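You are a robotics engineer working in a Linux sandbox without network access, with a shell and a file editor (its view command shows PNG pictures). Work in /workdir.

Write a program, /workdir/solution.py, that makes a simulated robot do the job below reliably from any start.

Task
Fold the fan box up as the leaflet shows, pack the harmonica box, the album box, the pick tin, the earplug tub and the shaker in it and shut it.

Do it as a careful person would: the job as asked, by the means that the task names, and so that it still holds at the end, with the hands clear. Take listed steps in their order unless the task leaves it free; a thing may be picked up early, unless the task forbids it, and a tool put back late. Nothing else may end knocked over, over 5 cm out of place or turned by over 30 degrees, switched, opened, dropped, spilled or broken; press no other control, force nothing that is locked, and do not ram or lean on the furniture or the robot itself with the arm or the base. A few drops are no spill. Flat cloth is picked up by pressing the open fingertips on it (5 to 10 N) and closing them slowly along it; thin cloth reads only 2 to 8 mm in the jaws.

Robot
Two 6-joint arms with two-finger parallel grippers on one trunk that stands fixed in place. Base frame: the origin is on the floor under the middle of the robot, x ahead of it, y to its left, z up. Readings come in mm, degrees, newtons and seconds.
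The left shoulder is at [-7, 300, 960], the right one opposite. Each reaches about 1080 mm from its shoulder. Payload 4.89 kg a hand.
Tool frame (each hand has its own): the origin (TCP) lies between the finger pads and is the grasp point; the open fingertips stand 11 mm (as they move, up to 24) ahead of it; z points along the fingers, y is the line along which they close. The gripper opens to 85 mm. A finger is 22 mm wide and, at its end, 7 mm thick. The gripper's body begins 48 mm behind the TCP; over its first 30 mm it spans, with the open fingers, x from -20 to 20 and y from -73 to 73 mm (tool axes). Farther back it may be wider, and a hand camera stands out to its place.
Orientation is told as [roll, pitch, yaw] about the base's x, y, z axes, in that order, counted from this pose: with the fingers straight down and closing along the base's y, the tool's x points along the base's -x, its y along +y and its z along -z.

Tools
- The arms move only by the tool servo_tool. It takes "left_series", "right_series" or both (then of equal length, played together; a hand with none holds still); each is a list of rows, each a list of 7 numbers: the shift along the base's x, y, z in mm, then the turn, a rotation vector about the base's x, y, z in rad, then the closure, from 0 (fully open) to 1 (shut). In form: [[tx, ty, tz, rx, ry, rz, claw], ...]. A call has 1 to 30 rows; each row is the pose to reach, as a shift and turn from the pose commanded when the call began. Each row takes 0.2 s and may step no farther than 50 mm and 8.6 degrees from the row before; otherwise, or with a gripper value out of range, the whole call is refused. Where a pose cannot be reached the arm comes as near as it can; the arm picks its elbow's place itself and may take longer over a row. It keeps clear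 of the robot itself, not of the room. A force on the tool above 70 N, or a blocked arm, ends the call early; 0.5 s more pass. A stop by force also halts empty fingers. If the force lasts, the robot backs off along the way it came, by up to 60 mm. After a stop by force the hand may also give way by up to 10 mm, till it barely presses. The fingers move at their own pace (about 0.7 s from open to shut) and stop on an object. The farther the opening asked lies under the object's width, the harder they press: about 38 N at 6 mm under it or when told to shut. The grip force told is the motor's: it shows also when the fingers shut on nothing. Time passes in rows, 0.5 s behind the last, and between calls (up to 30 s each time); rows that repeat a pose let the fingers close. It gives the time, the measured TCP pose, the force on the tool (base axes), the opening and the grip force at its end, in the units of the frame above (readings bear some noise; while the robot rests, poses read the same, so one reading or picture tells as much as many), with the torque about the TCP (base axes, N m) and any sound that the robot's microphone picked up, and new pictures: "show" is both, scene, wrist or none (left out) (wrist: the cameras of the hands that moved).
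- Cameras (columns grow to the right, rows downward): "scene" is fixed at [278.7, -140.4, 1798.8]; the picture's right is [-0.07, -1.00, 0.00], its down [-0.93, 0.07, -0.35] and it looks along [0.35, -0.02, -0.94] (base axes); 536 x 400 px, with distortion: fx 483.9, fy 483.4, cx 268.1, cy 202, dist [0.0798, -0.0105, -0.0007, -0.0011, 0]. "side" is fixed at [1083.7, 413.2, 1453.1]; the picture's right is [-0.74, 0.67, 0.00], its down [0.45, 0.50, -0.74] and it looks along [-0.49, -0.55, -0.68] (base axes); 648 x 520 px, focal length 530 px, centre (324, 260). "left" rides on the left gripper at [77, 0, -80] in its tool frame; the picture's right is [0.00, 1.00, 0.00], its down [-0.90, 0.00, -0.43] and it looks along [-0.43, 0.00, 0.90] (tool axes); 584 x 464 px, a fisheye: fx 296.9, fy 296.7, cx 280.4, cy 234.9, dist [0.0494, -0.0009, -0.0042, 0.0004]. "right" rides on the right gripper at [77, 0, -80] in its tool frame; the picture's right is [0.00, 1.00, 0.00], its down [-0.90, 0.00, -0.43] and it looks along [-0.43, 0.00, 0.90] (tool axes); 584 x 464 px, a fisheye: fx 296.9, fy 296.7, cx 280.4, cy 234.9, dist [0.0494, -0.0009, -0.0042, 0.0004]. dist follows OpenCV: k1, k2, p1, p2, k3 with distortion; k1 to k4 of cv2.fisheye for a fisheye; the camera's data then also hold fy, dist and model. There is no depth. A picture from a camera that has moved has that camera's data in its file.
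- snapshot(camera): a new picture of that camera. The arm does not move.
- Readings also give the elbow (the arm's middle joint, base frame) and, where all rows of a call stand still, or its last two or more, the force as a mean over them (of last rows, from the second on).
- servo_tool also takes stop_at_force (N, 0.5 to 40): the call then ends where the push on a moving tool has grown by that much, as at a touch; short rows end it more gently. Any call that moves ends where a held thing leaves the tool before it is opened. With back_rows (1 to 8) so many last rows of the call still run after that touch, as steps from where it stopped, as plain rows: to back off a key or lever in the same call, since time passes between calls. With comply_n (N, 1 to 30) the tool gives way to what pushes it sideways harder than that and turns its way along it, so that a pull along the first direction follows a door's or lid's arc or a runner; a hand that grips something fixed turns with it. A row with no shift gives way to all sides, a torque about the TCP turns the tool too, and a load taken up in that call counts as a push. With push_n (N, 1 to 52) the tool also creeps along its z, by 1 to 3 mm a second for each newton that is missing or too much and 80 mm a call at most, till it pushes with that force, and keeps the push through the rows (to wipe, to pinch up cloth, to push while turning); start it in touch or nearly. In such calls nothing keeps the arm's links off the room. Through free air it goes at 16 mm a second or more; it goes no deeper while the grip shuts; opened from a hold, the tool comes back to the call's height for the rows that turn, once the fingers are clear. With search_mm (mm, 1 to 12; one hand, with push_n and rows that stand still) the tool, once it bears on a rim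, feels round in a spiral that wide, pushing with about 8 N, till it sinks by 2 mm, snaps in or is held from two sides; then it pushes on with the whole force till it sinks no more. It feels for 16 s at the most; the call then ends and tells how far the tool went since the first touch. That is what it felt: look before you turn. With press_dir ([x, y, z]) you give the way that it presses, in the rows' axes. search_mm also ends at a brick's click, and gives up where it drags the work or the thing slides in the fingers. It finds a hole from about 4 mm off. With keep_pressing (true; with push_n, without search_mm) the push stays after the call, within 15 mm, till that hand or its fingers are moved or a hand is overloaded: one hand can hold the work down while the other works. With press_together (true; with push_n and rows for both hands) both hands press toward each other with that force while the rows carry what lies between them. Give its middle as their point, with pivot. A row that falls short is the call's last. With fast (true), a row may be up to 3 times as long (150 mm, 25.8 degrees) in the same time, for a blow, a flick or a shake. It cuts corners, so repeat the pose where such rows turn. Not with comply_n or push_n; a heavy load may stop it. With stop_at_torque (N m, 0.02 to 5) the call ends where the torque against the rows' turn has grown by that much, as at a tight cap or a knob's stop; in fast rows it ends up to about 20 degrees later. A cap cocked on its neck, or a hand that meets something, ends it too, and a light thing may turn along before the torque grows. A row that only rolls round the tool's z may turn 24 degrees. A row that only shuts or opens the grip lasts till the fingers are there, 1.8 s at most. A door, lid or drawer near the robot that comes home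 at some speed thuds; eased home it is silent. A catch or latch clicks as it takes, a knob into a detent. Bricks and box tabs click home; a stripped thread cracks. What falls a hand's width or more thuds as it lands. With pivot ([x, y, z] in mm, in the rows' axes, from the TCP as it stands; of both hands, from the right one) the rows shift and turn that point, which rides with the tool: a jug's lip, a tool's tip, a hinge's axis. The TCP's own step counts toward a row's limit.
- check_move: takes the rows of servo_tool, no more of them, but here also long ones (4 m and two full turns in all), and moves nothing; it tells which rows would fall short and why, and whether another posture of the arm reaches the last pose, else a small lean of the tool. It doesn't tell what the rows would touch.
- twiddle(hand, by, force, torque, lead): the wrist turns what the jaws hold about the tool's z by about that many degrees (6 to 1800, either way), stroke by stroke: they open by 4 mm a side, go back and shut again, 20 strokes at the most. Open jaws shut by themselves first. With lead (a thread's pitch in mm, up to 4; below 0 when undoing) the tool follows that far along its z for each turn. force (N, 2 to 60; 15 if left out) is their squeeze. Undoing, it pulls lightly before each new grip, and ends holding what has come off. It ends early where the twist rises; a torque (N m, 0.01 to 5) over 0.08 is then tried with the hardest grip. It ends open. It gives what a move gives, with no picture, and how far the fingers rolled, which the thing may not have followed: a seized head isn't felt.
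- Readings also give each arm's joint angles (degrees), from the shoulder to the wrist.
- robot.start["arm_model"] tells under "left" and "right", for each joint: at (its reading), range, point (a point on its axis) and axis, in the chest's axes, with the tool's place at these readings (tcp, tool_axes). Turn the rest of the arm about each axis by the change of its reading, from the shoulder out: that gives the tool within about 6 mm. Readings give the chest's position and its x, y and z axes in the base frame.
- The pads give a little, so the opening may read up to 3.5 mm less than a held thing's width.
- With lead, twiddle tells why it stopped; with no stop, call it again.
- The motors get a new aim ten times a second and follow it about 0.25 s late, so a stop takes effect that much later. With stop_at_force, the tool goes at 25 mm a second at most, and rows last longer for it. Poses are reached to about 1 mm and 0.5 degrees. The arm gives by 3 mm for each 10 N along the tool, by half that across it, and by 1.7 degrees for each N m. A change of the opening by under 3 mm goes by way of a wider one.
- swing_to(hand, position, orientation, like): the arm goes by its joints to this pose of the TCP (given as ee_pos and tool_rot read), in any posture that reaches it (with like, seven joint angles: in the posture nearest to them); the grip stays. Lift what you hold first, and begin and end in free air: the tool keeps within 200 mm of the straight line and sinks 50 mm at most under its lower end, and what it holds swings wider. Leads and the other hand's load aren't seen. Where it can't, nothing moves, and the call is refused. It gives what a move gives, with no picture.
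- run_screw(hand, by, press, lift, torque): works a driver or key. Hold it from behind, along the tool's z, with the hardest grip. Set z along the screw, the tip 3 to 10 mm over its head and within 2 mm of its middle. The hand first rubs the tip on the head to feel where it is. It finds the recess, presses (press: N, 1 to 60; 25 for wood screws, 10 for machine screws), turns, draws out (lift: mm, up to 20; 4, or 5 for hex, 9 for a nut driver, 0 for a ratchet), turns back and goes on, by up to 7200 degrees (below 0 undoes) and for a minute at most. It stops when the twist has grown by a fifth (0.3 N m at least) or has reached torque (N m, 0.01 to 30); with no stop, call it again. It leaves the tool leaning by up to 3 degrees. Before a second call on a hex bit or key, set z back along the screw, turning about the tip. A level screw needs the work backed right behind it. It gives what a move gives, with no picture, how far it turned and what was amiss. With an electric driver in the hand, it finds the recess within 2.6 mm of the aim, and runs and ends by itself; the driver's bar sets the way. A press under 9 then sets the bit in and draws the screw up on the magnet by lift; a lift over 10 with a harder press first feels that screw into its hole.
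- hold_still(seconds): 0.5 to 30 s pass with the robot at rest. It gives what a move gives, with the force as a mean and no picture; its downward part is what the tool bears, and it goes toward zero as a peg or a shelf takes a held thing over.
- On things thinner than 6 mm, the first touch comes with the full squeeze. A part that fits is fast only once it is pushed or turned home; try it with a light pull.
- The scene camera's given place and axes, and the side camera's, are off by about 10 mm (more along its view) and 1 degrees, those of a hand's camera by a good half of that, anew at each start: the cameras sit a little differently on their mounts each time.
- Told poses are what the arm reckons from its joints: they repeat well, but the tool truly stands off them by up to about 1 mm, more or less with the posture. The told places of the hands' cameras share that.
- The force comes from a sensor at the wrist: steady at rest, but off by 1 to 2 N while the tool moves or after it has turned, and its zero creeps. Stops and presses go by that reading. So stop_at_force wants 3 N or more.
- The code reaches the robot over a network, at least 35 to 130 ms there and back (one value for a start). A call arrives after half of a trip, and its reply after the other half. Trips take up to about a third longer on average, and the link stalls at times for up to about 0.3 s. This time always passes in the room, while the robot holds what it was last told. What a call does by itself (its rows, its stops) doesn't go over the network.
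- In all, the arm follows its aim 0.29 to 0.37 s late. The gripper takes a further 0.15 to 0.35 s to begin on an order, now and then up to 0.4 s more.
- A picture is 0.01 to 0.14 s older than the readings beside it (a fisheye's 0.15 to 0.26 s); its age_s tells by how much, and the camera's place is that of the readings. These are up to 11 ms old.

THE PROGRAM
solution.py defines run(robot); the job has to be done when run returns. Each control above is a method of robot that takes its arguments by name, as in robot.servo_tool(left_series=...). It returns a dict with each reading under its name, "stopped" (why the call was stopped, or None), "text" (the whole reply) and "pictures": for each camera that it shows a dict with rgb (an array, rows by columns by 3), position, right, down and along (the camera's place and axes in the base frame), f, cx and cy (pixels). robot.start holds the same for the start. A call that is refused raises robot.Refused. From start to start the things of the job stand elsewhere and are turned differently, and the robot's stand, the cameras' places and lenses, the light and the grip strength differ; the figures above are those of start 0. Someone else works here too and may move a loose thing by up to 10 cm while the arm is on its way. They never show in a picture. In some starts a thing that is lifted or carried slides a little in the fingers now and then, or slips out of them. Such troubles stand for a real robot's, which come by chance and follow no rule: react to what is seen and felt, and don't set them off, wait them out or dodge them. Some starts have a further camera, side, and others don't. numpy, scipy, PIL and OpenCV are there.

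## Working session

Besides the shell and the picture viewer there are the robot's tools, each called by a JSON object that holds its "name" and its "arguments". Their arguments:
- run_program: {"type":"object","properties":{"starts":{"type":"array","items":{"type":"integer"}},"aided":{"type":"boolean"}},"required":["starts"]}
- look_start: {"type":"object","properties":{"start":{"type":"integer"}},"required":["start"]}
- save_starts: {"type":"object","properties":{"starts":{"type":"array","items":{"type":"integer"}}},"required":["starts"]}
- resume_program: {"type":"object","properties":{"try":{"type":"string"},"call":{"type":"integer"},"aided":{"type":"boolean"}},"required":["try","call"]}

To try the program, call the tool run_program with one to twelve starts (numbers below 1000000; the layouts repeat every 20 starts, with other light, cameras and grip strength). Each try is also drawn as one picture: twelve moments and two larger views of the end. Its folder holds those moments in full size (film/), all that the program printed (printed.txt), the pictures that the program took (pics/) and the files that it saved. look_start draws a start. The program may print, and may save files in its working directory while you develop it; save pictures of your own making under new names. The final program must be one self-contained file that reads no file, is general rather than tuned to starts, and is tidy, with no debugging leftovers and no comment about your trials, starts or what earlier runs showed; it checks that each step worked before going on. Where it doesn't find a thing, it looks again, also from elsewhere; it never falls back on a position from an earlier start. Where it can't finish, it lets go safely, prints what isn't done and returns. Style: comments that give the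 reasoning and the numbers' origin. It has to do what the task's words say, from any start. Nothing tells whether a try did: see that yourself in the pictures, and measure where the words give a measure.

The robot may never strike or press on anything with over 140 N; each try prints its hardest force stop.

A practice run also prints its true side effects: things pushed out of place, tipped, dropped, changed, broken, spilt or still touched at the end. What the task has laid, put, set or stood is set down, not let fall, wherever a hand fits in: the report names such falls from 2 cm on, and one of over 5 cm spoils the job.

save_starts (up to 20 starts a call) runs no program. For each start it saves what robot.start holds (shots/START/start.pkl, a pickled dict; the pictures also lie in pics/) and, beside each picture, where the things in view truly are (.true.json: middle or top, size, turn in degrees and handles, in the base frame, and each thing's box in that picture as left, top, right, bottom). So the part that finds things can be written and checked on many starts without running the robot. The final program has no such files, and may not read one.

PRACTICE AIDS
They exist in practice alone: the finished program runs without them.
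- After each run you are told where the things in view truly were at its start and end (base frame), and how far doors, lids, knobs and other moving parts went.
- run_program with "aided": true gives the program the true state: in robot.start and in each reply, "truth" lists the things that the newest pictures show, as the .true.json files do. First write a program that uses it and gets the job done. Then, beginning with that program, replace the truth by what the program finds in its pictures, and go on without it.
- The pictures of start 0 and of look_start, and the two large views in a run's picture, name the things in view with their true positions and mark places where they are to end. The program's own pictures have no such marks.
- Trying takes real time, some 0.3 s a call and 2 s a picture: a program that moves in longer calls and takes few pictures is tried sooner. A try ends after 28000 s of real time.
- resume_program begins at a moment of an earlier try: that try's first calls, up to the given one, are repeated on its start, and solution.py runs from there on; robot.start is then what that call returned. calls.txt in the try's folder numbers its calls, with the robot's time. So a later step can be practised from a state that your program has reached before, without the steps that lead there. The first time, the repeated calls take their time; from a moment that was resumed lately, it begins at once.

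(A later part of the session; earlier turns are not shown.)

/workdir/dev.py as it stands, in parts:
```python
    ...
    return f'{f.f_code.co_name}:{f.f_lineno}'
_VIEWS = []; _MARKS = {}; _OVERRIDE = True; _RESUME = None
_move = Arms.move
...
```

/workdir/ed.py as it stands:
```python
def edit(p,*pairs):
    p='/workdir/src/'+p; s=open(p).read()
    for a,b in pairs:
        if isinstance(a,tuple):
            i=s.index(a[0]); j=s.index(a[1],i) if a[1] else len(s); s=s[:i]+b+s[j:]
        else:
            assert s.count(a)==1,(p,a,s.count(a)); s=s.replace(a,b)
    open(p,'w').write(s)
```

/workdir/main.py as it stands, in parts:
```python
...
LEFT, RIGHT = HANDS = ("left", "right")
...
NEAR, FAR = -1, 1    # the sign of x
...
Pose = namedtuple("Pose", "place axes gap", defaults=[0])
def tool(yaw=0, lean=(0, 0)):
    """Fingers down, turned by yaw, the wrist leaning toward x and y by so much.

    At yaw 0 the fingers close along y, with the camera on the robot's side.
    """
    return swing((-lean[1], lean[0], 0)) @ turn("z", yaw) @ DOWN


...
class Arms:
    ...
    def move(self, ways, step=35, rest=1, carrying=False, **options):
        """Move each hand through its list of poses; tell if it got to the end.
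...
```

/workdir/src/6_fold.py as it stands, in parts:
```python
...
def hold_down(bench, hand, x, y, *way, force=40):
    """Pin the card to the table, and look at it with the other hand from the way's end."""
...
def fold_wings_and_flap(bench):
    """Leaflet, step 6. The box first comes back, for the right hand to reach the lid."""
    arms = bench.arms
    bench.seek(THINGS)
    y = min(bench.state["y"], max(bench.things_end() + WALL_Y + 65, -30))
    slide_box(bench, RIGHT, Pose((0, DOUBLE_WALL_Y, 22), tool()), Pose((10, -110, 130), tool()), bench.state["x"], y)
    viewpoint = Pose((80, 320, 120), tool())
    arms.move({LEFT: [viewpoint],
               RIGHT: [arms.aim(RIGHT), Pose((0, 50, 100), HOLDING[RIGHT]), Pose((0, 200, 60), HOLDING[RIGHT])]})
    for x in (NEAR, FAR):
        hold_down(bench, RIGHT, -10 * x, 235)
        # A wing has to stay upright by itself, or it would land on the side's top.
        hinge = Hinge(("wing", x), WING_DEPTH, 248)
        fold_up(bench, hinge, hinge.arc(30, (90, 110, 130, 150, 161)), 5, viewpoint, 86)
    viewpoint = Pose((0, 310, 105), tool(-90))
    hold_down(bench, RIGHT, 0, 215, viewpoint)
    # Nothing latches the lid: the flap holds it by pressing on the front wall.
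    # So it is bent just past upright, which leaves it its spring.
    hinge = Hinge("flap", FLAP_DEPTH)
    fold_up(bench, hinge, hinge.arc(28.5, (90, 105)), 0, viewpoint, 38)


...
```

View /workdir/view/a.png

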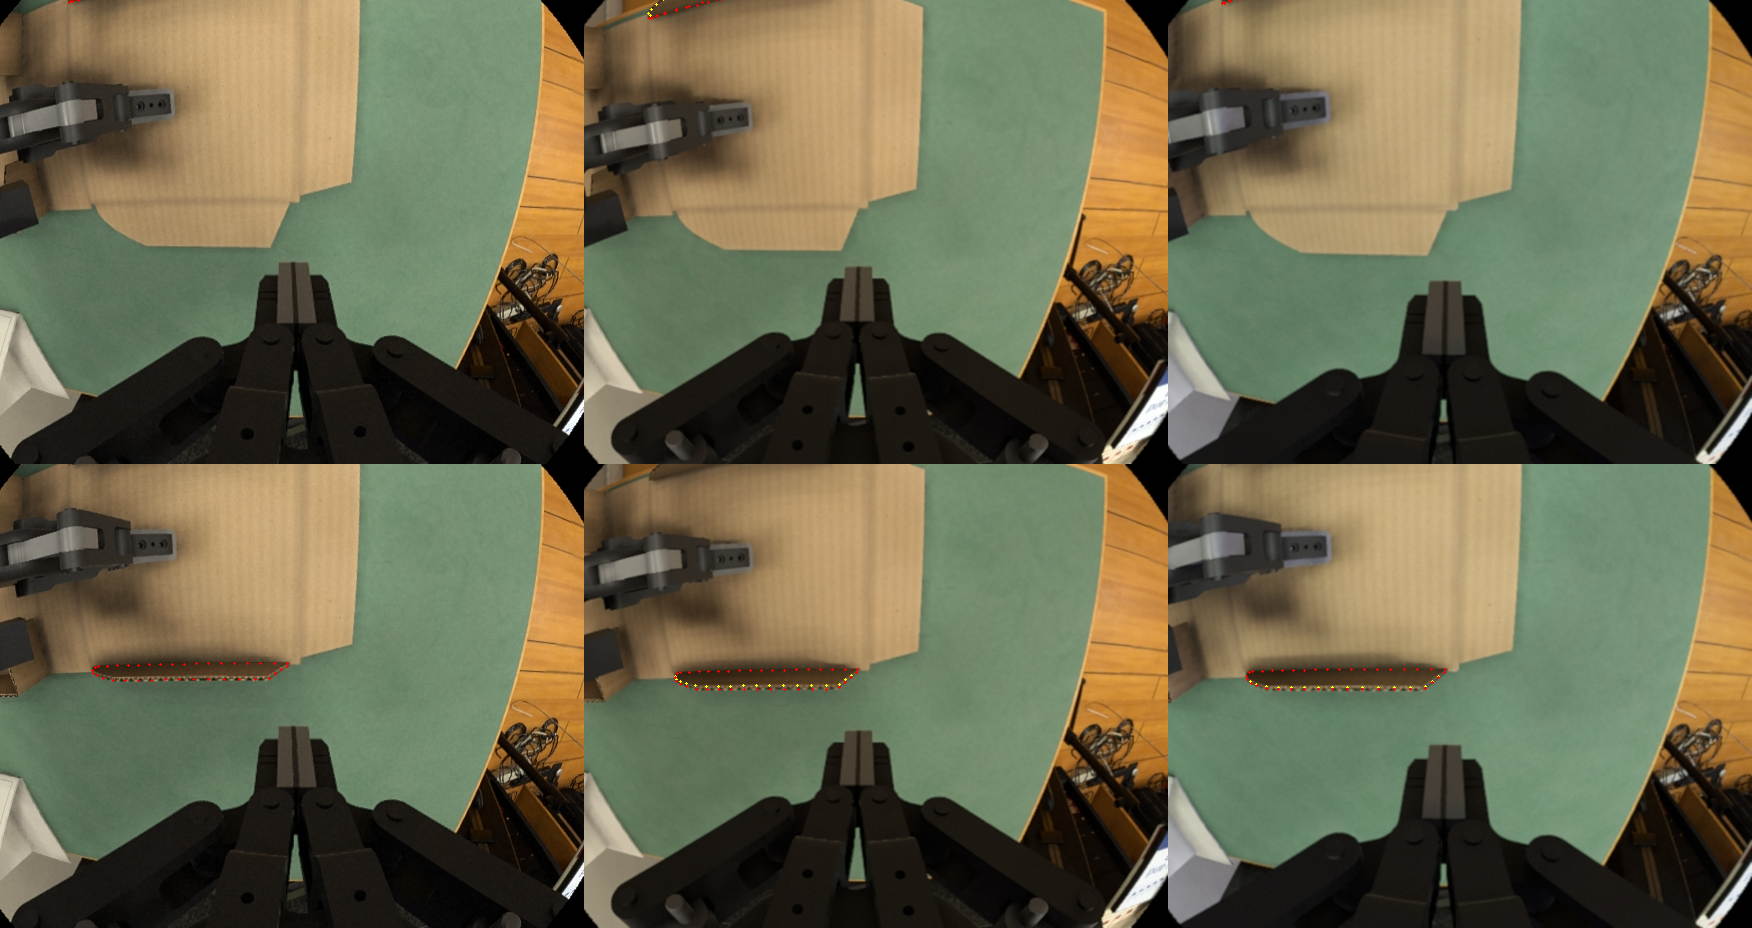

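```bash
cd /workdir && python3 - <<'E'
from ed import edit
edit('6_fold.py',
('''    viewpoint = Pose((80, 320, 120), tool())
    arms.move({LEFT: [viewpoint],''','''    viewpoints = {NEAR: Pose((10, 320, 120), tool()), FAR: Pose((80, 320, 120), tool())}
    arms.move({LEFT: [viewpoints[NEAR]],'''),
('''    for x in (NEAR, FAR):
        hold_down(bench, RIGHT, -10 * x, 235)''','''    for x, viewpoint in viewpoints.items():
        hold_down(bench, RIGHT, -10 * x, 235)'''))
E
sed -i 's/_OVERRIDE = True/_OVERRIDE = False/' dev.py && ./build dev.py
```

```text
(no output)
```

{"name": "run_program", "arguments": {"starts": [0,4,5,6,8,10,14,15], "aided": true}}

```text
start 0: the program ran to its end; ended at 692 s after 304 calls; force stops 0; side effects: none; picture: runs/030_start0/film.png
truly, at the start (base frame, mm): fan box middle [650.0, -57.0, 741.0], turned 0.0 degrees; harmonica box middle [628.0, -466.0, 751.0], turned -53.0 degrees; fan box inside top [650.0, -55.0, 743.0], turned 0.0 degrees; album box middle [659.0, -339.0, 749.0], turned -157.0 degrees; pick tin middle [547.0, -512.0, 749.0], turned 91.0 degrees; earplug tub middle [520.0, -325.0, 750.0], turned 88.0 degrees; shaker middle [727.0, -418.0, 751.0], turned 2.0 degrees; fan box left side middle [534.0, -57.0, 741.0], turned to 0.0 degrees (shut 90.0, open 0.0); fan box left back ear middle [533.0, 63.0, 741.0], turned to 0.0 degrees (shut 90.0, open 0.0); fan box back wall middle [649.0, 64.0, 741.0], turned to 0.0 degrees (shut 90.0, open 0.0); fan box left front ear middle [535.0, -180.0, 741.0], turned to -0.0 degrees (shut 90.0, open 0.0); fan box front wall middle [650.0, -177.0, 741.0], turned to -0.0 degrees (shut 90.0, open 0.0); fan box left lid wing middle [542.0,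 182.0, 741.0], turned to 0.0 degrees (shut 90.0, open 0.0); fan box right side middle [765.0, -56.0, 741.0], turned to -0.0 degrees (shut 90.0, open 0.0); fan box wall top middle [651.0, -205.0, 741.0], turned to 0.0 degrees (shut 90.0, open 0.0); fan box lid middle [648.0, 180.0, 741.0], turned to 0.0 degrees (shut 90.0, open 0.0)
truly, at the end (base frame, mm): fan box middle [583.0, -54.0, 741.0], turned 0.0 degrees; harmonica box middle [569.0, 14.0, 754.0], turned -2.0 degrees; fan box inside top [583.0, -52.0, 743.0], turned 0.0 degrees; album box middle [546.0, -90.0, 752.0], turned 180.0 degrees; pick tin middle [627.0, -95.0, 752.0], turned 179.0 degrees; earplug tub middle [634.0, -38.0, 753.0], turned 102.0 degrees; shaker middle [553.0, -35.0, 754.0], turned 0.0 degrees; fan box wall top middle [583.0, -148.0, 790.0], turned to 78.6 degrees (shut 90.0, open 0.0); fan box front wall middle [583.0, -151.0, 766.0], turned to 89.5 degrees (shut 90.0, open 0.0); fan box inner wall middle [583.0, -144.0, 767.0], turned to 100.4 degrees (shut 90.0, open 0.0); fan box lid flap middle [583.0, -140.0, 765.0], turned to 86.4 degrees (shut 90.0, open 0.0); fan box left front ear middle [520.0, -148.0, 766.0], turned to 89.6 degrees (shut 90.0, open 0.0); fan box right front ear middle [645.0, -148.0, 766.0], turned to 89.6 degrees (shut 90.0, open 0.0); fan box lid middle [583.0, -47.0, 787.0], turned to 93.5 degrees (shut 90.0, open 0.0); fan box left back ear middle [518.0, 39.0, 766.0], turned to 89.4 degrees (shut 90.0, open 0.0); fan box back wall middle [583.0, 43.0, 766.0], turned to 88.0 degrees (shut 90.0, open 0.0)
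truly, parts that move: fan box left side turns from 90 (shut) to 0 (open) degrees: 0 at the start, 0 to 158.4 on the way, 88.8 at the end; fan box left back ear turns from 90 (shut) to 0 (open) degrees: 0 at the start, -70.7 to 163.1 on the way, 89.4 at the end; fan box back wall turns from 90 (shut) to 0 (open) degrees: 0 at the start, -0.2 to 90.6 on the way, 88 at the end; fan box left front ear turns from 90 (shut) to 0 (open) degrees: -0 at the start, -70.7 to 163.9 on the way, 89.6 at the end; fan box front wall turns from 90 (shut) to 0 (open) degrees: -0 at the start, -0.1 to 91.2 on the way, 89.5 at the end; fan box left lid wing turns from 90 (shut) to 0 (open) degrees: 0 at the start, 0 to 161.4 on the way, 93.8 at the end; fan box right side turns from 90 (shut) to 0 (open) degrees: -0 at the start, -0 to 154.9 on the way, 88.8 at the end; fan box wall top turns from 90 (shut) to 0 (open) degrees: 0 at the start, 0 to 82 on the way, 78.6 at the end
The fan box is folded, packed and shut.

start 4: the program ran to its end; ended at 666 s after 296 calls; force stops 0; side effects: none; picture: runs/030_start4/film.png
truly, at the start (base frame, mm): fan box middle [551.0, 7.0, 741.0], turned -2.0 degrees; harmonica box middle [550.0, -263.0, 751.0], turned -7.0 degrees; fan box inside top [551.0, 8.0, 743.0], turned -2.0 degrees; album box middle [619.0, -421.0, 749.0], turned -85.0 degrees; pick tin middle [672.0, -320.0, 749.0], turned 22.0 degrees; earplug tub middle [670.0, -224.0, 750.0], turned -150.0 degrees; shaker middle [526.0, -356.0, 751.0], turned -8.0 degrees; fan box front wall middle [546.0, -114.0, 741.0], turned to -0.0 degrees (shut 90.0, open 0.0); fan box right side middle [666.0, 2.0, 741.0], turned to 0.0 degrees (shut 90.0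, open 0.0); fan box wall top middle [545.0, -141.0, 741.0], turned to -0.0 degrees (shut 90.0, open 0.0); fan box left side middle [435.0, 11.0, 741.0], turned to 0.0 degrees (shut 90.0, open 0.0); fan box right front ear middle [662.0, -120.0, 741.0], turned to -0.0 degrees (shut 90.0, open 0.0); fan box inner wall middle [544.0, -168.0, 741.0], turned to 0.0 degrees (shut 90.0, open 0.0); fan box left front ear middle [431.0, -111.0, 741.0], turned to -0.0 degrees (shut 90.0, open 0.0); fan box back wall middle [555.0, 127.0, 741.0], turned to -0.0 degrees (shut 90.0, open 0.0); fan box right back ear middle [671.0, 122.0, 741.0], turned to 0.0 degrees (shut 90.0, open 0.0)
truly, at the end (base frame, mm): fan box middle [528.0, -32.0, 741.0], turned 0.0 degrees; harmonica box middle [516.0, 32.0, 754.0], turned 0.0 degrees; fan box inside top [528.0, -30.0, 743.0], turned 0.0 degrees; album box middle [492.0, -69.0, 752.0], turned 0.0 degrees; pick tin middle [572.0, -72.0, 752.0], turned 0.0 degrees; earplug tub middle [580.0, -14.0, 753.0], turned -151.0 degrees; shaker middle [496.0, -14.0, 754.0], turned 0.0 degrees; fan box wall top middle [527.0, -125.0, 790.0], turned to 82.6 degrees (shut 90.0, open 0.0); fan box front wall middle [527.0, -129.0, 766.0], turned to 89.4 degrees (shut 90.0, open 0.0); fan box inner wall middle [527.0, -122.0, 767.0], turned to 96.5 degrees (shut 90.0, open 0.0); fan box lid flap middle [527.0, -118.0, 763.0], turned to 87.0 degrees (shut 90.0, open 0.0); fan box right front ear middle [590.0, -126.0, 766.0], turned to 89.6 degrees (shut 90.0, open 0.0); fan box left front ear middle [465.0, -125.0, 766.0], turned to 89.6 degrees (shut 90.0, open 0.0); fan box lid middle [528.0, -26.0, 786.0], turned to 93.0 degrees (shut 90.0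, open 0.0); fan box left back ear middle [463.0, 62.0, 766.0], turned to 89.5 degrees (shut 90.0, open 0.0); fan box back wall middle [528.0, 65.0, 766.0], turned to 89.1 degrees (shut 90.0, open 0.0)
truly, parts that move: fan box front wall turns from 90 (shut) to 0 (open) degrees: -0 at the start, -0.1 to 90.6 on the way, 89.4 at the end; fan box right side turns from 90 (shut) to 0 (open) degrees: 0 at the start, 0 to 157.7 on the way, 89.1 at the end; fan box wall top turns from 90 (shut) to 0 (open) degrees: -0 at the start, -0 to 89 on the way, 82.6 at the end; fan box left side turns from 90 (shut) to 0 (open) degrees: 0 at the start, 0 to 159 on the way, 89.1 at the end; fan box right front ear turns from 90 (shut) to 0 (open) degrees: -0 at the start, -68.5 to 163 on the way, 89.6 at the end; fan box inner wall turns from 90 (shut) to 0 (open) degrees: 0 at the start, 0 to 127.1 on the way, 96.5 at the end; fan box left front ear turns from 90 (shut) to 0 (open) degrees: -0 at the start, -72.9 to 163.1 on the way, 89.6 at the end; fan box back wall turns from 90 (shut) to 0 (open) degrees: -0 at the start, -0.2 to 90.6 on the way, 89.1 at the end
The fan box is folded, packed and shut.

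start 5: the program ran to its end; ended at 819 s after 370 calls; force stops 0; side effects: none; picture: runs/030_start5/film.png
truly, at the start (base frame, mm): fan box middle [624.0, -41.0, 741.0], turned 10.0 degrees; harmonica box middle [555.0, -365.0, 751.0], turned 11.0 degrees; fan box inside top [623.0, -39.0, 743.0], turned 10.0 degrees; album box middle [691.0, -538.0, 749.0], turned -21.0 degrees; pick tin middle [523.0, -454.0, 749.0], turned 122.0 degrees; earplug tub middle [621.0, -451.0, 750.0], turned 45.0 degrees; shaker middle [655.0, -353.0, 751.0], turned -80.0 degrees; fan box left side middle [510.0, -61.0, 741.0], turned to 0.0 degrees (shut 90.0, open 0.0); fan box left back ear middle [489.0, 57.0, 741.0], turned to 0.0 degrees (shut 90.0, open 0.0); fan box back wall middle [602.0, 78.0, 741.0], turned to -0.0 degrees (shut 90.0, open 0.0); fan box front wall middle [645.0, -159.0, 741.0], turned to -0.0 degrees (shut 90.0, open 0.0); fan box left front ear middle [532.0, -182.0, 741.0], turned to -0.0 degrees (shut 90.0, open 0.0); fan box right side middle [738.0, -20.0, 741.0], turned to 0.0 degrees (shut 90.0, open 0.0); fan box wall top middle [650.0, -186.0, 741.0], turned to -0.0 degrees (shut 90.0, open 0.0); fan box right back ear middle [716.0, 98.0, 741.0], turned to 0.0 degrees (shut 90.0, open 0.0); fan box inner wall middle [655.0, -213.0, 741.0], turned to 0.0 degrees (shut 90.0, open 0.0)
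truly, at the end (base frame, mm): fan box middle [580.0, -44.0, 741.0], turned 1.0 degrees; harmonica box middle [565.0, 25.0, 754.0], turned -2.0 degrees; fan box inside top [580.0, -42.0, 743.0], turned 1.0 degrees; album box middle [543.0, -80.0, 752.0], turned 1.0 degrees; pick tin middle [626.0, -81.0, 752.0], turned -180.0 degrees; earplug tub middle [632.0, -24.0, 753.0], turned 45.0 degrees; shaker middle [548.0, -27.0, 754.0], turned 1.0 degrees; fan box wall top middle [581.0, -137.0, 790.0], turned to 82.8 degrees (shut 90.0, open 0.0); fan box front wall middle [581.0, -141.0, 766.0], turned to 89.4 degrees (shut 90.0, open 0.0); fan box inner wall middle [581.0, -134.0, 767.0], turned to 96.2 degrees (shut 90.0, open 0.0); fan box lid flap middle [581.0, -129.0, 765.0], turned to 86.7 degrees (shut 90.0, open 0.0); fan box left front ear middle [519.0, -138.0, 766.0], turned to 89.6 degrees (shut 90.0, open 0.0); fan box right front ear middle [644.0, -137.0, 766.0], turned to 89.6 degrees (shut 90.0, open 0.0); fan box lid middle [580.0, -38.0, 787.0], turned to 93.2 degrees (shut 90.0, open 0.0); fan box left back ear middle [514.0, 49.0, 766.0], turned to 89.5 degrees (shut 90.0, open 0.0); fan box back wall middle [579.0, 53.0, 766.0], turned to 88.4 degrees (shut 90.0, open 0.0)
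truly, parts that move: fan box left side turns from 90 (shut) to 0 (open) degrees: 0 at the start, 0 to 158.3 on the way, 89 at the end; fan box left back ear turns from 90 (shut) to 0 (open) degrees: 0 at the start, -70.6 to 162.2 on the way, 89.5 at the end; fan box back wall turns from 90 (shut) to 0 (open) degrees: -0 at the start, -0.2 to 90.6 on the way, 88.4 at the end; fan box front wall turns from 90 (shut) to 0 (open) degrees: -0 at the start, -0.1 to 90.6 on the way, 89.4 at the end; fan box left front ear turns from 90 (shut) to 0 (open) degrees: -0 at the start, -70.7 to 163.2 on the way, 89.6 at the end; fan box right side turns from 90 (shut) to 0 (open) degrees: 0 at the start, 0 to 153.8 on the way, 89 at the end; fan box wall top turns from 90 (shut) to 0 (open) degrees: -0 at the start, -0 to 86.8 on the way, 82.8 at the end; fan box right back ear turns from 90 (shut) to 0 (open) degrees: 0 at the start, -55.5 to 163.5 on the way, 89.9 at the end
The fan box is folded, packed and shut.

start 6: the program ran to its end; ended at 686 s after 321 calls; force stops 0; side effects: none; picture: runs/030_start6/film.png
truly, at the start (base frame, mm): fan box middle [569.0, -2.0, 741.0], turned -20.0 degrees; harmonica box middle [488.0, -287.0, 751.0], turned -85.0 degrees; fan box inside top [570.0, 0.0, 743.0], turned -20.0 degrees; album box middle [632.0, -262.0, 749.0], turned 22.0 degrees; pick tin middle [650.0, -346.0, 749.0], turned 118.0 degrees; earplug tub middle [568.0, -378.0, 750.0], turned -68.0 degrees; shaker middle [486.0, -394.0, 751.0], turned -13.0 degrees; fan box left side middle [460.0, 38.0, 741.0], turned to 0.0 degrees (shut 90.0, open 0.0); fan box back wall middle [610.0, 112.0, 741.0], turned to -0.0 degrees (shut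 90.0, open 0.0); fan box right side middle [678.0, -41.0, 741.0], turned to 0.0 degrees (shut 90.0, open 0.0); fan box front wall middle [528.0, -115.0, 741.0], turned to -0.0 degrees (shut 90.0, open 0.0); fan box left back ear middle [502.0, 151.0, 741.0], turned to 0.0 degrees (shut 90.0, open 0.0); fan box wall top middle [518.0, -141.0, 741.0], turned to -0.0 degrees (shut 90.0, open 0.0); fan box right back ear middle [719.0, 72.0, 741.0], turned to 0.0 degrees (shut 90.0, open 0.0); fan box left front ear middle [419.0, -77.0, 741.0], turned to -0.0 degrees (shut 90.0, open 0.0); fan box right front ear middle [636.0, -156.0, 741.0], turned to -0.0 degrees (shut 90.0, open 0.0)
truly, at the end (base frame, mm): fan box middle [532.0, -34.0, 741.0], turned 1.0 degrees; harmonica box middle [519.0, 33.0, 754.0], turned -1.0 degrees; fan box inside top [532.0, -32.0, 743.0], turned 1.0 degrees; album box middle [497.0, -72.0, 752.0], turned 1.0 degrees; pick tin middle [578.0, -72.0, 773.0], turned -179.0 degrees; earplug tub middle [586.0, -78.0, 753.0], turned 83.0 degrees; shaker middle [499.0, -15.0, 754.0], turned 1.0 degrees; fan box lid flap middle [527.0, 261.0, 884.0], turned to 50.8 degrees (shut 90.0, open 0.0); fan box left lid wing middle [443.0, 172.0, 834.0], turned to 93.6 degrees (shut 90.0, open 0.0); fan box lid middle [528.0, 181.0, 816.0], turned to -1.2 degrees (shut 90.0, open 0.0); fan box right lid wing middle [614.0, 176.0, 834.0], turned to 94.9 degrees (shut 90.0, open 0.0); box leaflet middle [831.0, -272.0, 873.0], turned -96.0 degrees; fan box wall top middle [534.0, -127.0, 790.0], turned to 82.2 degrees (shut 90.0, open 0.0); fan box front wall middle [534.0, -130.0, 766.0], turned to 89.4 degrees (shut 90.0, open 0.0); fan box right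 front ear middle [597.0, -126.0, 766.0], turned to 89.6 degrees (shut 90.0, open 0.0); fan box inner wall middle [534.0, -123.0, 767.0], turned to 96.9 degrees (shut 90.0, open 0.0)
truly, parts that move: fan box left side turns from 90 (shut) to 0 (open) degrees: 0 at the start, 0 to 159 on the way, 88.9 at the end; fan box back wall turns from 90 (shut) to 0 (open) degrees: -0 at the start, -0.2 to 85.6 on the way, 33.2 at the end; fan box right side turns from 90 (shut) to 0 (open) degrees: 0 at the start, 0 to 157 on the way, 88.8 at the end; fan box front wall turns from 90 (shut) to 0 (open) degrees: -0 at the start, -0.1 to 90.6 on the way, 89.4 at the end; fan box left back ear turns from 90 (shut) to 0 (open) degrees: 0 at the start, -72.6 to 161.5 on the way, 90.8 at the end; fan box wall top turns from 90 (shut) to 0 (open) degrees: -0 at the start, -0.6 to 84.5 on the way, 82.2 at the end; fan box right back ear turns from 90 (shut) to 0 (open) degrees: 0 at the start, -66.2 to 162.9 on the way, 92.3 at the end; fan box left front ear turns from 90 (shut) to 0 (open) degrees: -0 at the start, -72.6 to 163.8 on the way, 89.6 at the end
Stopped: the earplug tub is not to be seen. Not done: pack the five things; shut the lid.

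start 8: the program ran to its end; ended at 310 s after 133 calls; force stops 0; side effects: none; picture: runs/030_start8/film.png
truly, at the start (base frame, mm): fan box middle [614.0, 41.0, 741.0], turned 14.0 degrees; harmonica box middle [640.0, -283.0, 751.0], turned 89.0 degrees; fan box inside top [614.0, 42.0, 743.0], turned 14.0 degrees; album box middle [715.0, -264.0, 749.0], turned -15.0 degrees; pick tin middle [541.0, -213.0, 749.0], turned -97.0 degrees; earplug tub middle [569.0, -369.0, 750.0], turned -158.0 degrees; shaker middle [664.0, -400.0, 751.0], turned 137.0 degrees; fan box back wall middle [584.0, 157.0, 741.0], turned to -0.0 degrees (shut 90.0, open 0.0); fan box right side middle [726.0, 70.0, 741.0], turned to 0.0 degrees (shut 90.0, open 0.0); fan box left side middle [502.0, 12.0, 741.0], turned to 0.0 degrees (shut 90.0, open 0.0); fan box front wall middle [645.0, -76.0, 741.0], turned to -0.0 degrees (shut 90.0, open 0.0); fan box right back ear middle [696.0, 186.0, 741.0], turned to 0.0 degrees (shut 90.0, open 0.0); fan box left back ear middle [472.0, 128.0, 741.0], turned to 0.0 degrees (shut 90.0, open 0.0); fan box wall top middle [651.0, -103.0, 741.0], turned to -0.0 degrees (shut 90.0, open 0.0); fan box right front ear middle [757.0, -49.0, 741.0], turned to -0.0 degrees (shut 90.0, open 0.0); fan box left front ear middle [533.0, -107.0, 741.0], turned to -0.0 degrees (shut 90.0, open 0.0)
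truly, at the end (base frame, mm): fan box middle [579.0, 69.0, 741.0], turned 0.0 degrees; harmonica box middle [640.0, -283.0, 751.0], turned 89.0 degrees; fan box inside top [579.0, 71.0, 743.0], turned 0.0 degrees; album box middle [715.0, -264.0, 749.0], turned -15.0 degrees; pick tin middle [541.0, -213.0, 749.0], turned -97.0 degrees; earplug tub middle [569.0, -369.0, 750.0], turned -158.0 degrees; shaker middle [664.0, -400.0, 751.0], turned 137.0 degrees; fan box inner wall middle [579.0, -34.0, 792.0], turned to 73.4 degrees (shut 90.0, open 0.0); fan box wall top middle [580.0, -57.0, 783.0], turned to 41.3 degrees (shut 90.0, open 0.0); fan box right front ear middle [642.0, -25.0, 766.0], turned to 88.0 degrees (shut 90.0, open 0.0); fan box front wall middle [579.0, -43.0, 761.0], turned to 52.1 degrees (shut 90.0, open 0.0); fan box right side middle [671.0, 70.0, 766.0], turned to 88.4 degrees (shut 90.0, open 0.0); fan box left front ear middle [516.0, -26.0, 766.0], turned to 88.3 degrees (shut 90.0, open 0.0); fan box lid middle [577.0, 305.0, 742.0], turned to -0.0 degrees (shut 90.0, open 0.0); fan box left lid wing middle [471.0, 308.0, 742.0], turned to 0.0 degrees (shut 90.0, open 0.0); fan box left back ear middle [513.0, 161.0, 766.0], turned to 91.1 degrees (shut 90.0, open 0.0)
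truly, parts that move: fan box back wall turns from 90 (shut) to 0 (open) degrees: -0 at the start, -0 to 0.7 on the way, 0.4 at the end; fan box right side turns from 90 (shut) to 0 (open) degrees: 0 at the start, 0 to 153.2 on the way, 88.4 at the end; fan box left side turns from 90 (shut) to 0 (open) degrees: 0 at the start, 0 to 157.9 on the way, 88.5 at the end; fan box front wall turns from 90 (shut) to 0 (open) degrees: -0 at the start, -0.1 to 90.9 on the way, 52.1 at the end; fan box right back ear turns from 90 (shut) to 0 (open) degrees: 0 at the start, -53.3 to 166.2 on the way, 93.1 at the end; fan box left back ear turns from 90 (shut) to 0 (open) degrees: 0 at the start, -69.1 to 162.3 on the way, 91.1 at the end; fan box wall top turns from 90 (shut) to 0 (open) degrees: -0 at the start, -0 to 74.4 on the way, 41.3 at the end; fan box right front ear turns from 90 (shut) to 0 (open) degrees: -0 at the start, -53.3 to 163.4 on the way, 88 at the end
Stopped: the tabs did not click into their slots. Not done: fold the front wall up and roll it over; fold the wings and the flap up; fold the back wall up; pack the five things; shut the lid.

start 10: the program ran to its end; ended at 307 s after 133 calls; force stops 0; side effects: none; picture: runs/030_start10/film.png
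truly, at the start (base frame, mm): fan box middle [634.0, 1.0, 741.0], turned 1.0 degrees; harmonica box middle [597.0, -315.0, 751.0], turned -119.0 degrees; fan box inside top [634.0, 3.0, 743.0], turned 1.0 degrees; album box middle [694.0, -497.0, 749.0], turned -117.0 degrees; pick tin middle [502.0, -379.0, 749.0], turned 108.0 degrees; earplug tub middle [581.0, -446.0, 750.0], turned 134.0 degrees; shaker middle [755.0, -304.0, 751.0], turned 110.0 degrees; fan box left side middle [518.0, 0.0, 741.0], turned to 0.0 degrees (shut 90.0, open 0.0); fan box left front ear middle [520.0, -122.0, 741.0], turned to -0.0 degrees (shut 90.0, open 0.0); fan box front wall middle [636.0, -119.0, 741.0], turned to -0.0 degrees (shut 90.0, open 0.0); fan box left back ear middle [517.0, 120.0, 741.0], turned to 0.0 degrees (shut 90.0, open 0.0); fan box wall top middle [636.0, -147.0, 741.0], turned to -0.0 degrees (shut 90.0, open 0.0); fan box back wall middle [633.0, 122.0, 741.0], turned to -0.0 degrees (shut 90.0, open 0.0); fan box inner wall middle [636.0, -174.0, 741.0], turned to 0.0 degrees (shut 90.0, open 0.0); fan box right side middle [750.0, 3.0, 741.0], turned to 0.0 degrees (shut 90.0, open 0.0); fan box right front ear middle [751.0, -119.0, 741.0], turned to -0.0 degrees (shut 90.0, open 0.0)
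truly, at the end (base frame, mm): fan box middle [579.0, 1.0, 741.0], turned 1.0 degrees; harmonica box middle [597.0, -315.0, 751.0], turned -119.0 degrees; fan box inside top [579.0, 3.0, 743.0], turned 1.0 degrees; album box middle [694.0, -497.0, 749.0], turned -117.0 degrees; pick tin middle [502.0, -379.0, 749.0], turned 108.0 degrees; earplug tub middle [581.0, -446.0, 750.0], turned 134.0 degrees; shaker middle [755.0, -304.0, 751.0], turned 110.0 degrees; fan box inner wall middle [580.0, -101.0, 791.0], turned to 73.3 degrees (shut 90.0, open 0.0); fan box wall top middle [580.0, -125.0, 783.0], turned to 42.1 degrees (shut 90.0, open 0.0); fan box right front ear middle [643.0, -92.0, 766.0], turned to 88.3 degrees (shut 90.0, open 0.0); fan box front wall middle [580.0, -110.0, 761.0], turned to 52.1 degrees (shut 90.0, open 0.0); fan box right side middle [671.0, 2.0, 766.0], turned to 88.5 degrees (shut 90.0, open 0.0); fan box left front ear middle [517.0, -93.0, 766.0], turned to 88.5 degrees (shut 90.0, open 0.0); fan box lid middle [577.0, 237.0, 742.0], turned to -0.0 degrees (shut 90.0, open 0.0); fan box left lid wing middle [471.0, 240.0, 742.0], turned to 0.0 degrees (shut 90.0, open 0.0); fan box lid flap middle [576.0, 348.0, 742.0], turned to 0.2 degrees (shut 90.0, open 0.0)
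truly, parts that move: fan box left side turns from 90 (shut) to 0 (open) degrees: 0 at the start, 0 to 157.8 on the way, 88.6 at the end; fan box left front ear turns from 90 (shut) to 0 (open) degrees: -0 at the start, -69 to 163.2 on the way, 88.5 at the end; fan box front wall turns from 90 (shut) to 0 (open) degrees: -0 at the start, -0.1 to 90.8 on the way, 52.1 at the end; fan box left back ear turns from 90 (shut) to 0 (open) degrees: 0 at the start, -68.9 to 162.7 on the way, 92.4 at the end; fan box wall top turns from 90 (shut) to 0 (open) degrees: -0 at the start, -0 to 75.8 on the way, 42.1 at the end; fan box back wall turns from 90 (shut) to 0 (open) degrees: -0 at the start, -0.1 to 0.4 on the way, 0.4 at the end; fan box inner wall turns from 90 (shut) to 0 (open) degrees: 0 at the start, 0 to 124.2 on the way, 73.3 at the end; fan box right side turns from 90 (shut) to 0 (open) degrees: 0 at the start, 0 to 153.5 on the way, 88.5 at the end
Stopped: the tabs did not click into their slots. Not done: fold the front wall up and roll it over; fold the wings and the flap up; fold the back wall up; pack the five things; shut the lid.

start 14: the program ran to its end; ended at 742 s after 342 calls; force stops 0; side effects: none; picture: runs/030_start14/film.png
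truly, at the start (base frame, mm): fan box middle [669.0, 19.0, 741.0], turned -17.0 degrees; harmonica box middle [609.0, -318.0, 751.0], turned -95.0 degrees; fan box inside top [669.0, 21.0, 743.0], turned -17.0 degrees; album box middle [726.0, -240.0, 749.0], turned -43.0 degrees; pick tin middle [533.0, -405.0, 749.0], turned -6.0 degrees; earplug tub middle [536.0, -267.0, 750.0], turned 110.0 degrees; shaker middle [732.0, -410.0, 751.0], turned -40.0 degrees; fan box left side middle [558.0, 52.0, 741.0], turned to 0.0 degrees (shut 90.0, open 0.0); fan box left back ear middle [592.0, 167.0, 741.0], turned to 0.0 degrees (shut 90.0, open 0.0); fan box left front ear middle [523.0, -65.0, 741.0], turned to -0.0 degrees (shut 90.0, open 0.0); fan box back wall middle [703.0, 135.0, 741.0], turned to -0.0 degrees (shut 90.0, open 0.0); fan box front wall middle [634.0, -96.0, 741.0], turned to -0.0 degrees (shut 90.0, open 0.0); fan box inner wall middle [619.0, -148.0, 741.0], turned to 0.0 degrees (shut 90.0, open 0.0); fan box wall top middle [627.0, -123.0, 741.0], turned to -0.0 degrees (shut 90.0, open 0.0); fan box left lid wing middle [635.0, 279.0, 741.0], turned to 0.0 degrees (shut 90.0, open 0.0); fan box right side middle [780.0, -13.0, 741.0], turned to 0.0 degrees (shut 90.0, open 0.0)
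truly, at the end (base frame, mm): fan box middle [578.0, -36.0, 741.0], turned 0.0 degrees; harmonica box middle [565.0, 29.0, 754.0], turned -1.0 degrees; fan box inside top [578.0, -35.0, 743.0], turned 0.0 degrees; album box middle [542.0, -76.0, 752.0], turned 0.0 degrees; pick tin middle [622.0, -76.0, 752.0], turned -1.0 degrees; earplug tub middle [630.0, -20.0, 753.0], turned 124.0 degrees; shaker middle [546.0, -24.0, 754.0], turned 180.0 degrees; fan box wall top middle [577.0, -130.0, 790.0], turned to 78.1 degrees (shut 90.0, open 0.0); fan box front wall middle [577.0, -133.0, 766.0], turned to 89.5 degrees (shut 90.0, open 0.0); fan box inner wall middle [577.0, -126.0, 767.0], turned to 100.9 degrees (shut 90.0, open 0.0); fan box lid flap middle [577.0, -122.0, 763.0], turned to 85.9 degrees (shut 90.0, open 0.0); fan box left front ear middle [515.0, -130.0, 766.0], turned to 89.6 degrees (shut 90.0, open 0.0); fan box right front ear middle [640.0, -130.0, 766.0], turned to 89.6 degrees (shut 90.0, open 0.0); fan box lid middle [578.0, -30.0, 786.0], turned to 94.0 degrees (shut 90.0, open 0.0); fan box left back ear middle [514.0, 57.0, 766.0], turned to 89.4 degrees (shut 90.0, open 0.0); fan box back wall middle [578.0, 61.0, 766.0], turned to 88.1 degrees (shut 90.0, open 0.0)
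truly, parts that move: fan box left side turns from 90 (shut) to 0 (open) degrees: 0 at the start, 0 to 159 on the way, 88.8 at the end; fan box left back ear turns from 90 (shut) to 0 (open) degrees: 0 at the start, -72.6 to 162.3 on the way, 89.4 at the end; fan box left front ear turns from 90 (shut) to 0 (open) degrees: -0 at the start, -72.6 to 162.9 on the way, 89.6 at the end; fan box back wall turns from 90 (shut) to 0 (open) degrees: -0 at the start, -0.3 to 90.6 on the way, 88.1 at the end; fan box front wall turns from 90 (shut) to 0 (open) degrees: -0 at the start, -0.1 to 90.6 on the way, 89.5 at the end; fan box inner wall turns from 90 (shut) to 0 (open) degrees: 0 at the start, 0 to 126 on the way, 100.9 at the end; fan box wall top turns from 90 (shut) to 0 (open) degrees: -0 at the start, -0 to 82.9 on the way, 78.1 at the end; fan box left lid wing turns from 90 (shut) to 0 (open) degrees: 0 at the start, 0 to 163.4 on the way, 93.4 at the end
The fan box is folded, packed and shut.

start 15: the program ran to its end; ended at 711 s after 313 calls; force stops 0; side effects: none; picture: runs/030_start15/film.png
truly, at the start (base frame, mm): fan box middle [518.0, -50.0, 741.0], turned -22.0 degrees; harmonica box middle [613.0, -438.0, 751.0], turned -1.0 degrees; fan box inside top [518.0, -48.0, 743.0], turned -22.0 degrees; album box middle [587.0, -314.0, 749.0], turned 19.0 degrees; pick tin middle [466.0, -417.0, 749.0], turned -86.0 degrees; earplug tub middle [475.0, -342.0, 750.0], turned -111.0 degrees; shaker middle [515.0, -510.0, 751.0], turned 43.0 degrees; fan box back wall middle [563.0, 62.0, 741.0], turned to -0.0 degrees (shut 90.0, open 0.0); fan box right side middle [625.0, -93.0, 741.0], turned to 0.0 degrees (shut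 90.0, open 0.0); fan box right back ear middle [670.0, 18.0, 741.0], turned to 0.0 degrees (shut 90.0, open 0.0); fan box left side middle [411.0, -6.0, 741.0], turned to 0.0 degrees (shut 90.0, open 0.0); fan box left back ear middle [456.0, 105.0, 741.0], turned to 0.0 degrees (shut 90.0, open 0.0); fan box front wall middle [472.0, -161.0, 741.0], turned to -0.0 degrees (shut 90.0, open 0.0); fan box right front ear middle [579.0, -206.0, 741.0], turned to -0.0 degrees (shut 90.0, open 0.0); fan box lid middle [607.0, 169.0, 741.0], turned to 0.0 degrees (shut 90.0, open 0.0); fan box wall top middle [462.0, -187.0, 741.0], turned to -0.0 degrees (shut 90.0, open 0.0)
truly, at the end (base frame, mm): fan box middle [479.0, -34.0, 741.0], turned 1.0 degrees; harmonica box middle [464.0, 28.0, 754.0], turned 0.0 degrees; fan box inside top [479.0, -32.0, 743.0], turned 1.0 degrees; album box middle [444.0, -72.0, 752.0], turned 1.0 degrees; pick tin middle [525.0, -72.0, 752.0], turned 1.0 degrees; earplug tub middle [531.0, -15.0, 753.0], turned -141.0 degrees; shaker middle [447.0, -17.0, 754.0], turned 0.0 degrees; fan box wall top middle [480.0, -128.0, 790.0], turned to 80.2 degrees (shut 90.0, open 0.0); fan box front wall middle [480.0, -131.0, 766.0], turned to 89.5 degrees (shut 90.0, open 0.0); fan box inner wall middle [480.0, -124.0, 767.0], turned to 98.9 degrees (shut 90.0, open 0.0); fan box lid flap middle [480.0, -120.0, 765.0], turned to 86.5 degrees (shut 90.0, open 0.0); fan box left front ear middle [418.0, -128.0, 766.0], turned to 89.6 degrees (shut 90.0, open 0.0); fan box right front ear middle [543.0, -127.0, 766.0], turned to 89.6 degrees (shut 90.0, open 0.0); fan box lid middle [479.0, -28.0, 787.0], turned to 93.4 degrees (shut 90.0, open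 0.0); fan box left back ear middle [413.0, 59.0, 766.0], turned to 89.4 degrees (shut 90.0, open 0.0); fan box back wall middle [478.0, 63.0, 766.0], turned to 88.2 degrees (shut 90.0, open 0.0)
truly, parts that move: fan box back wall turns from 90 (shut) to 0 (open) degrees: -0 at the start, -0.3 to 90.6 on the way, 88.2 at the end; fan box right side turns from 90 (shut) to 0 (open) degrees: 0 at the start, 0 to 156 on the way, 88.8 at the end; fan box right back ear turns from 90 (shut) to 0 (open) degrees: 0 at the start, -63 to 163.7 on the way, 90.9 at the end; fan box left side turns from 90 (shut) to 0 (open) degrees: 0 at the start, 0 to 158.4 on the way, 88.8 at the end; fan box left back ear turns from 90 (shut) to 0 (open) degrees: 0 at the start, -70.9 to 162.7 on the way, 89.4 at the end; fan box front wall turns from 90 (shut) to 0 (open) degrees: -0 at the start, -0.1 to 90.9 on the way, 89.5 at the end; fan box right front ear turns from 90 (shut) to 0 (open) degrees: -0 at the start, -63 to 163.9 on the way, 89.6 at the end; fan box lid turns from 90 (shut) to 0 (open) degrees: 0 at the start, -0.9 to 93.4 on the way, 93.4 at the end
The fan box is folded, packed and shut.
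```

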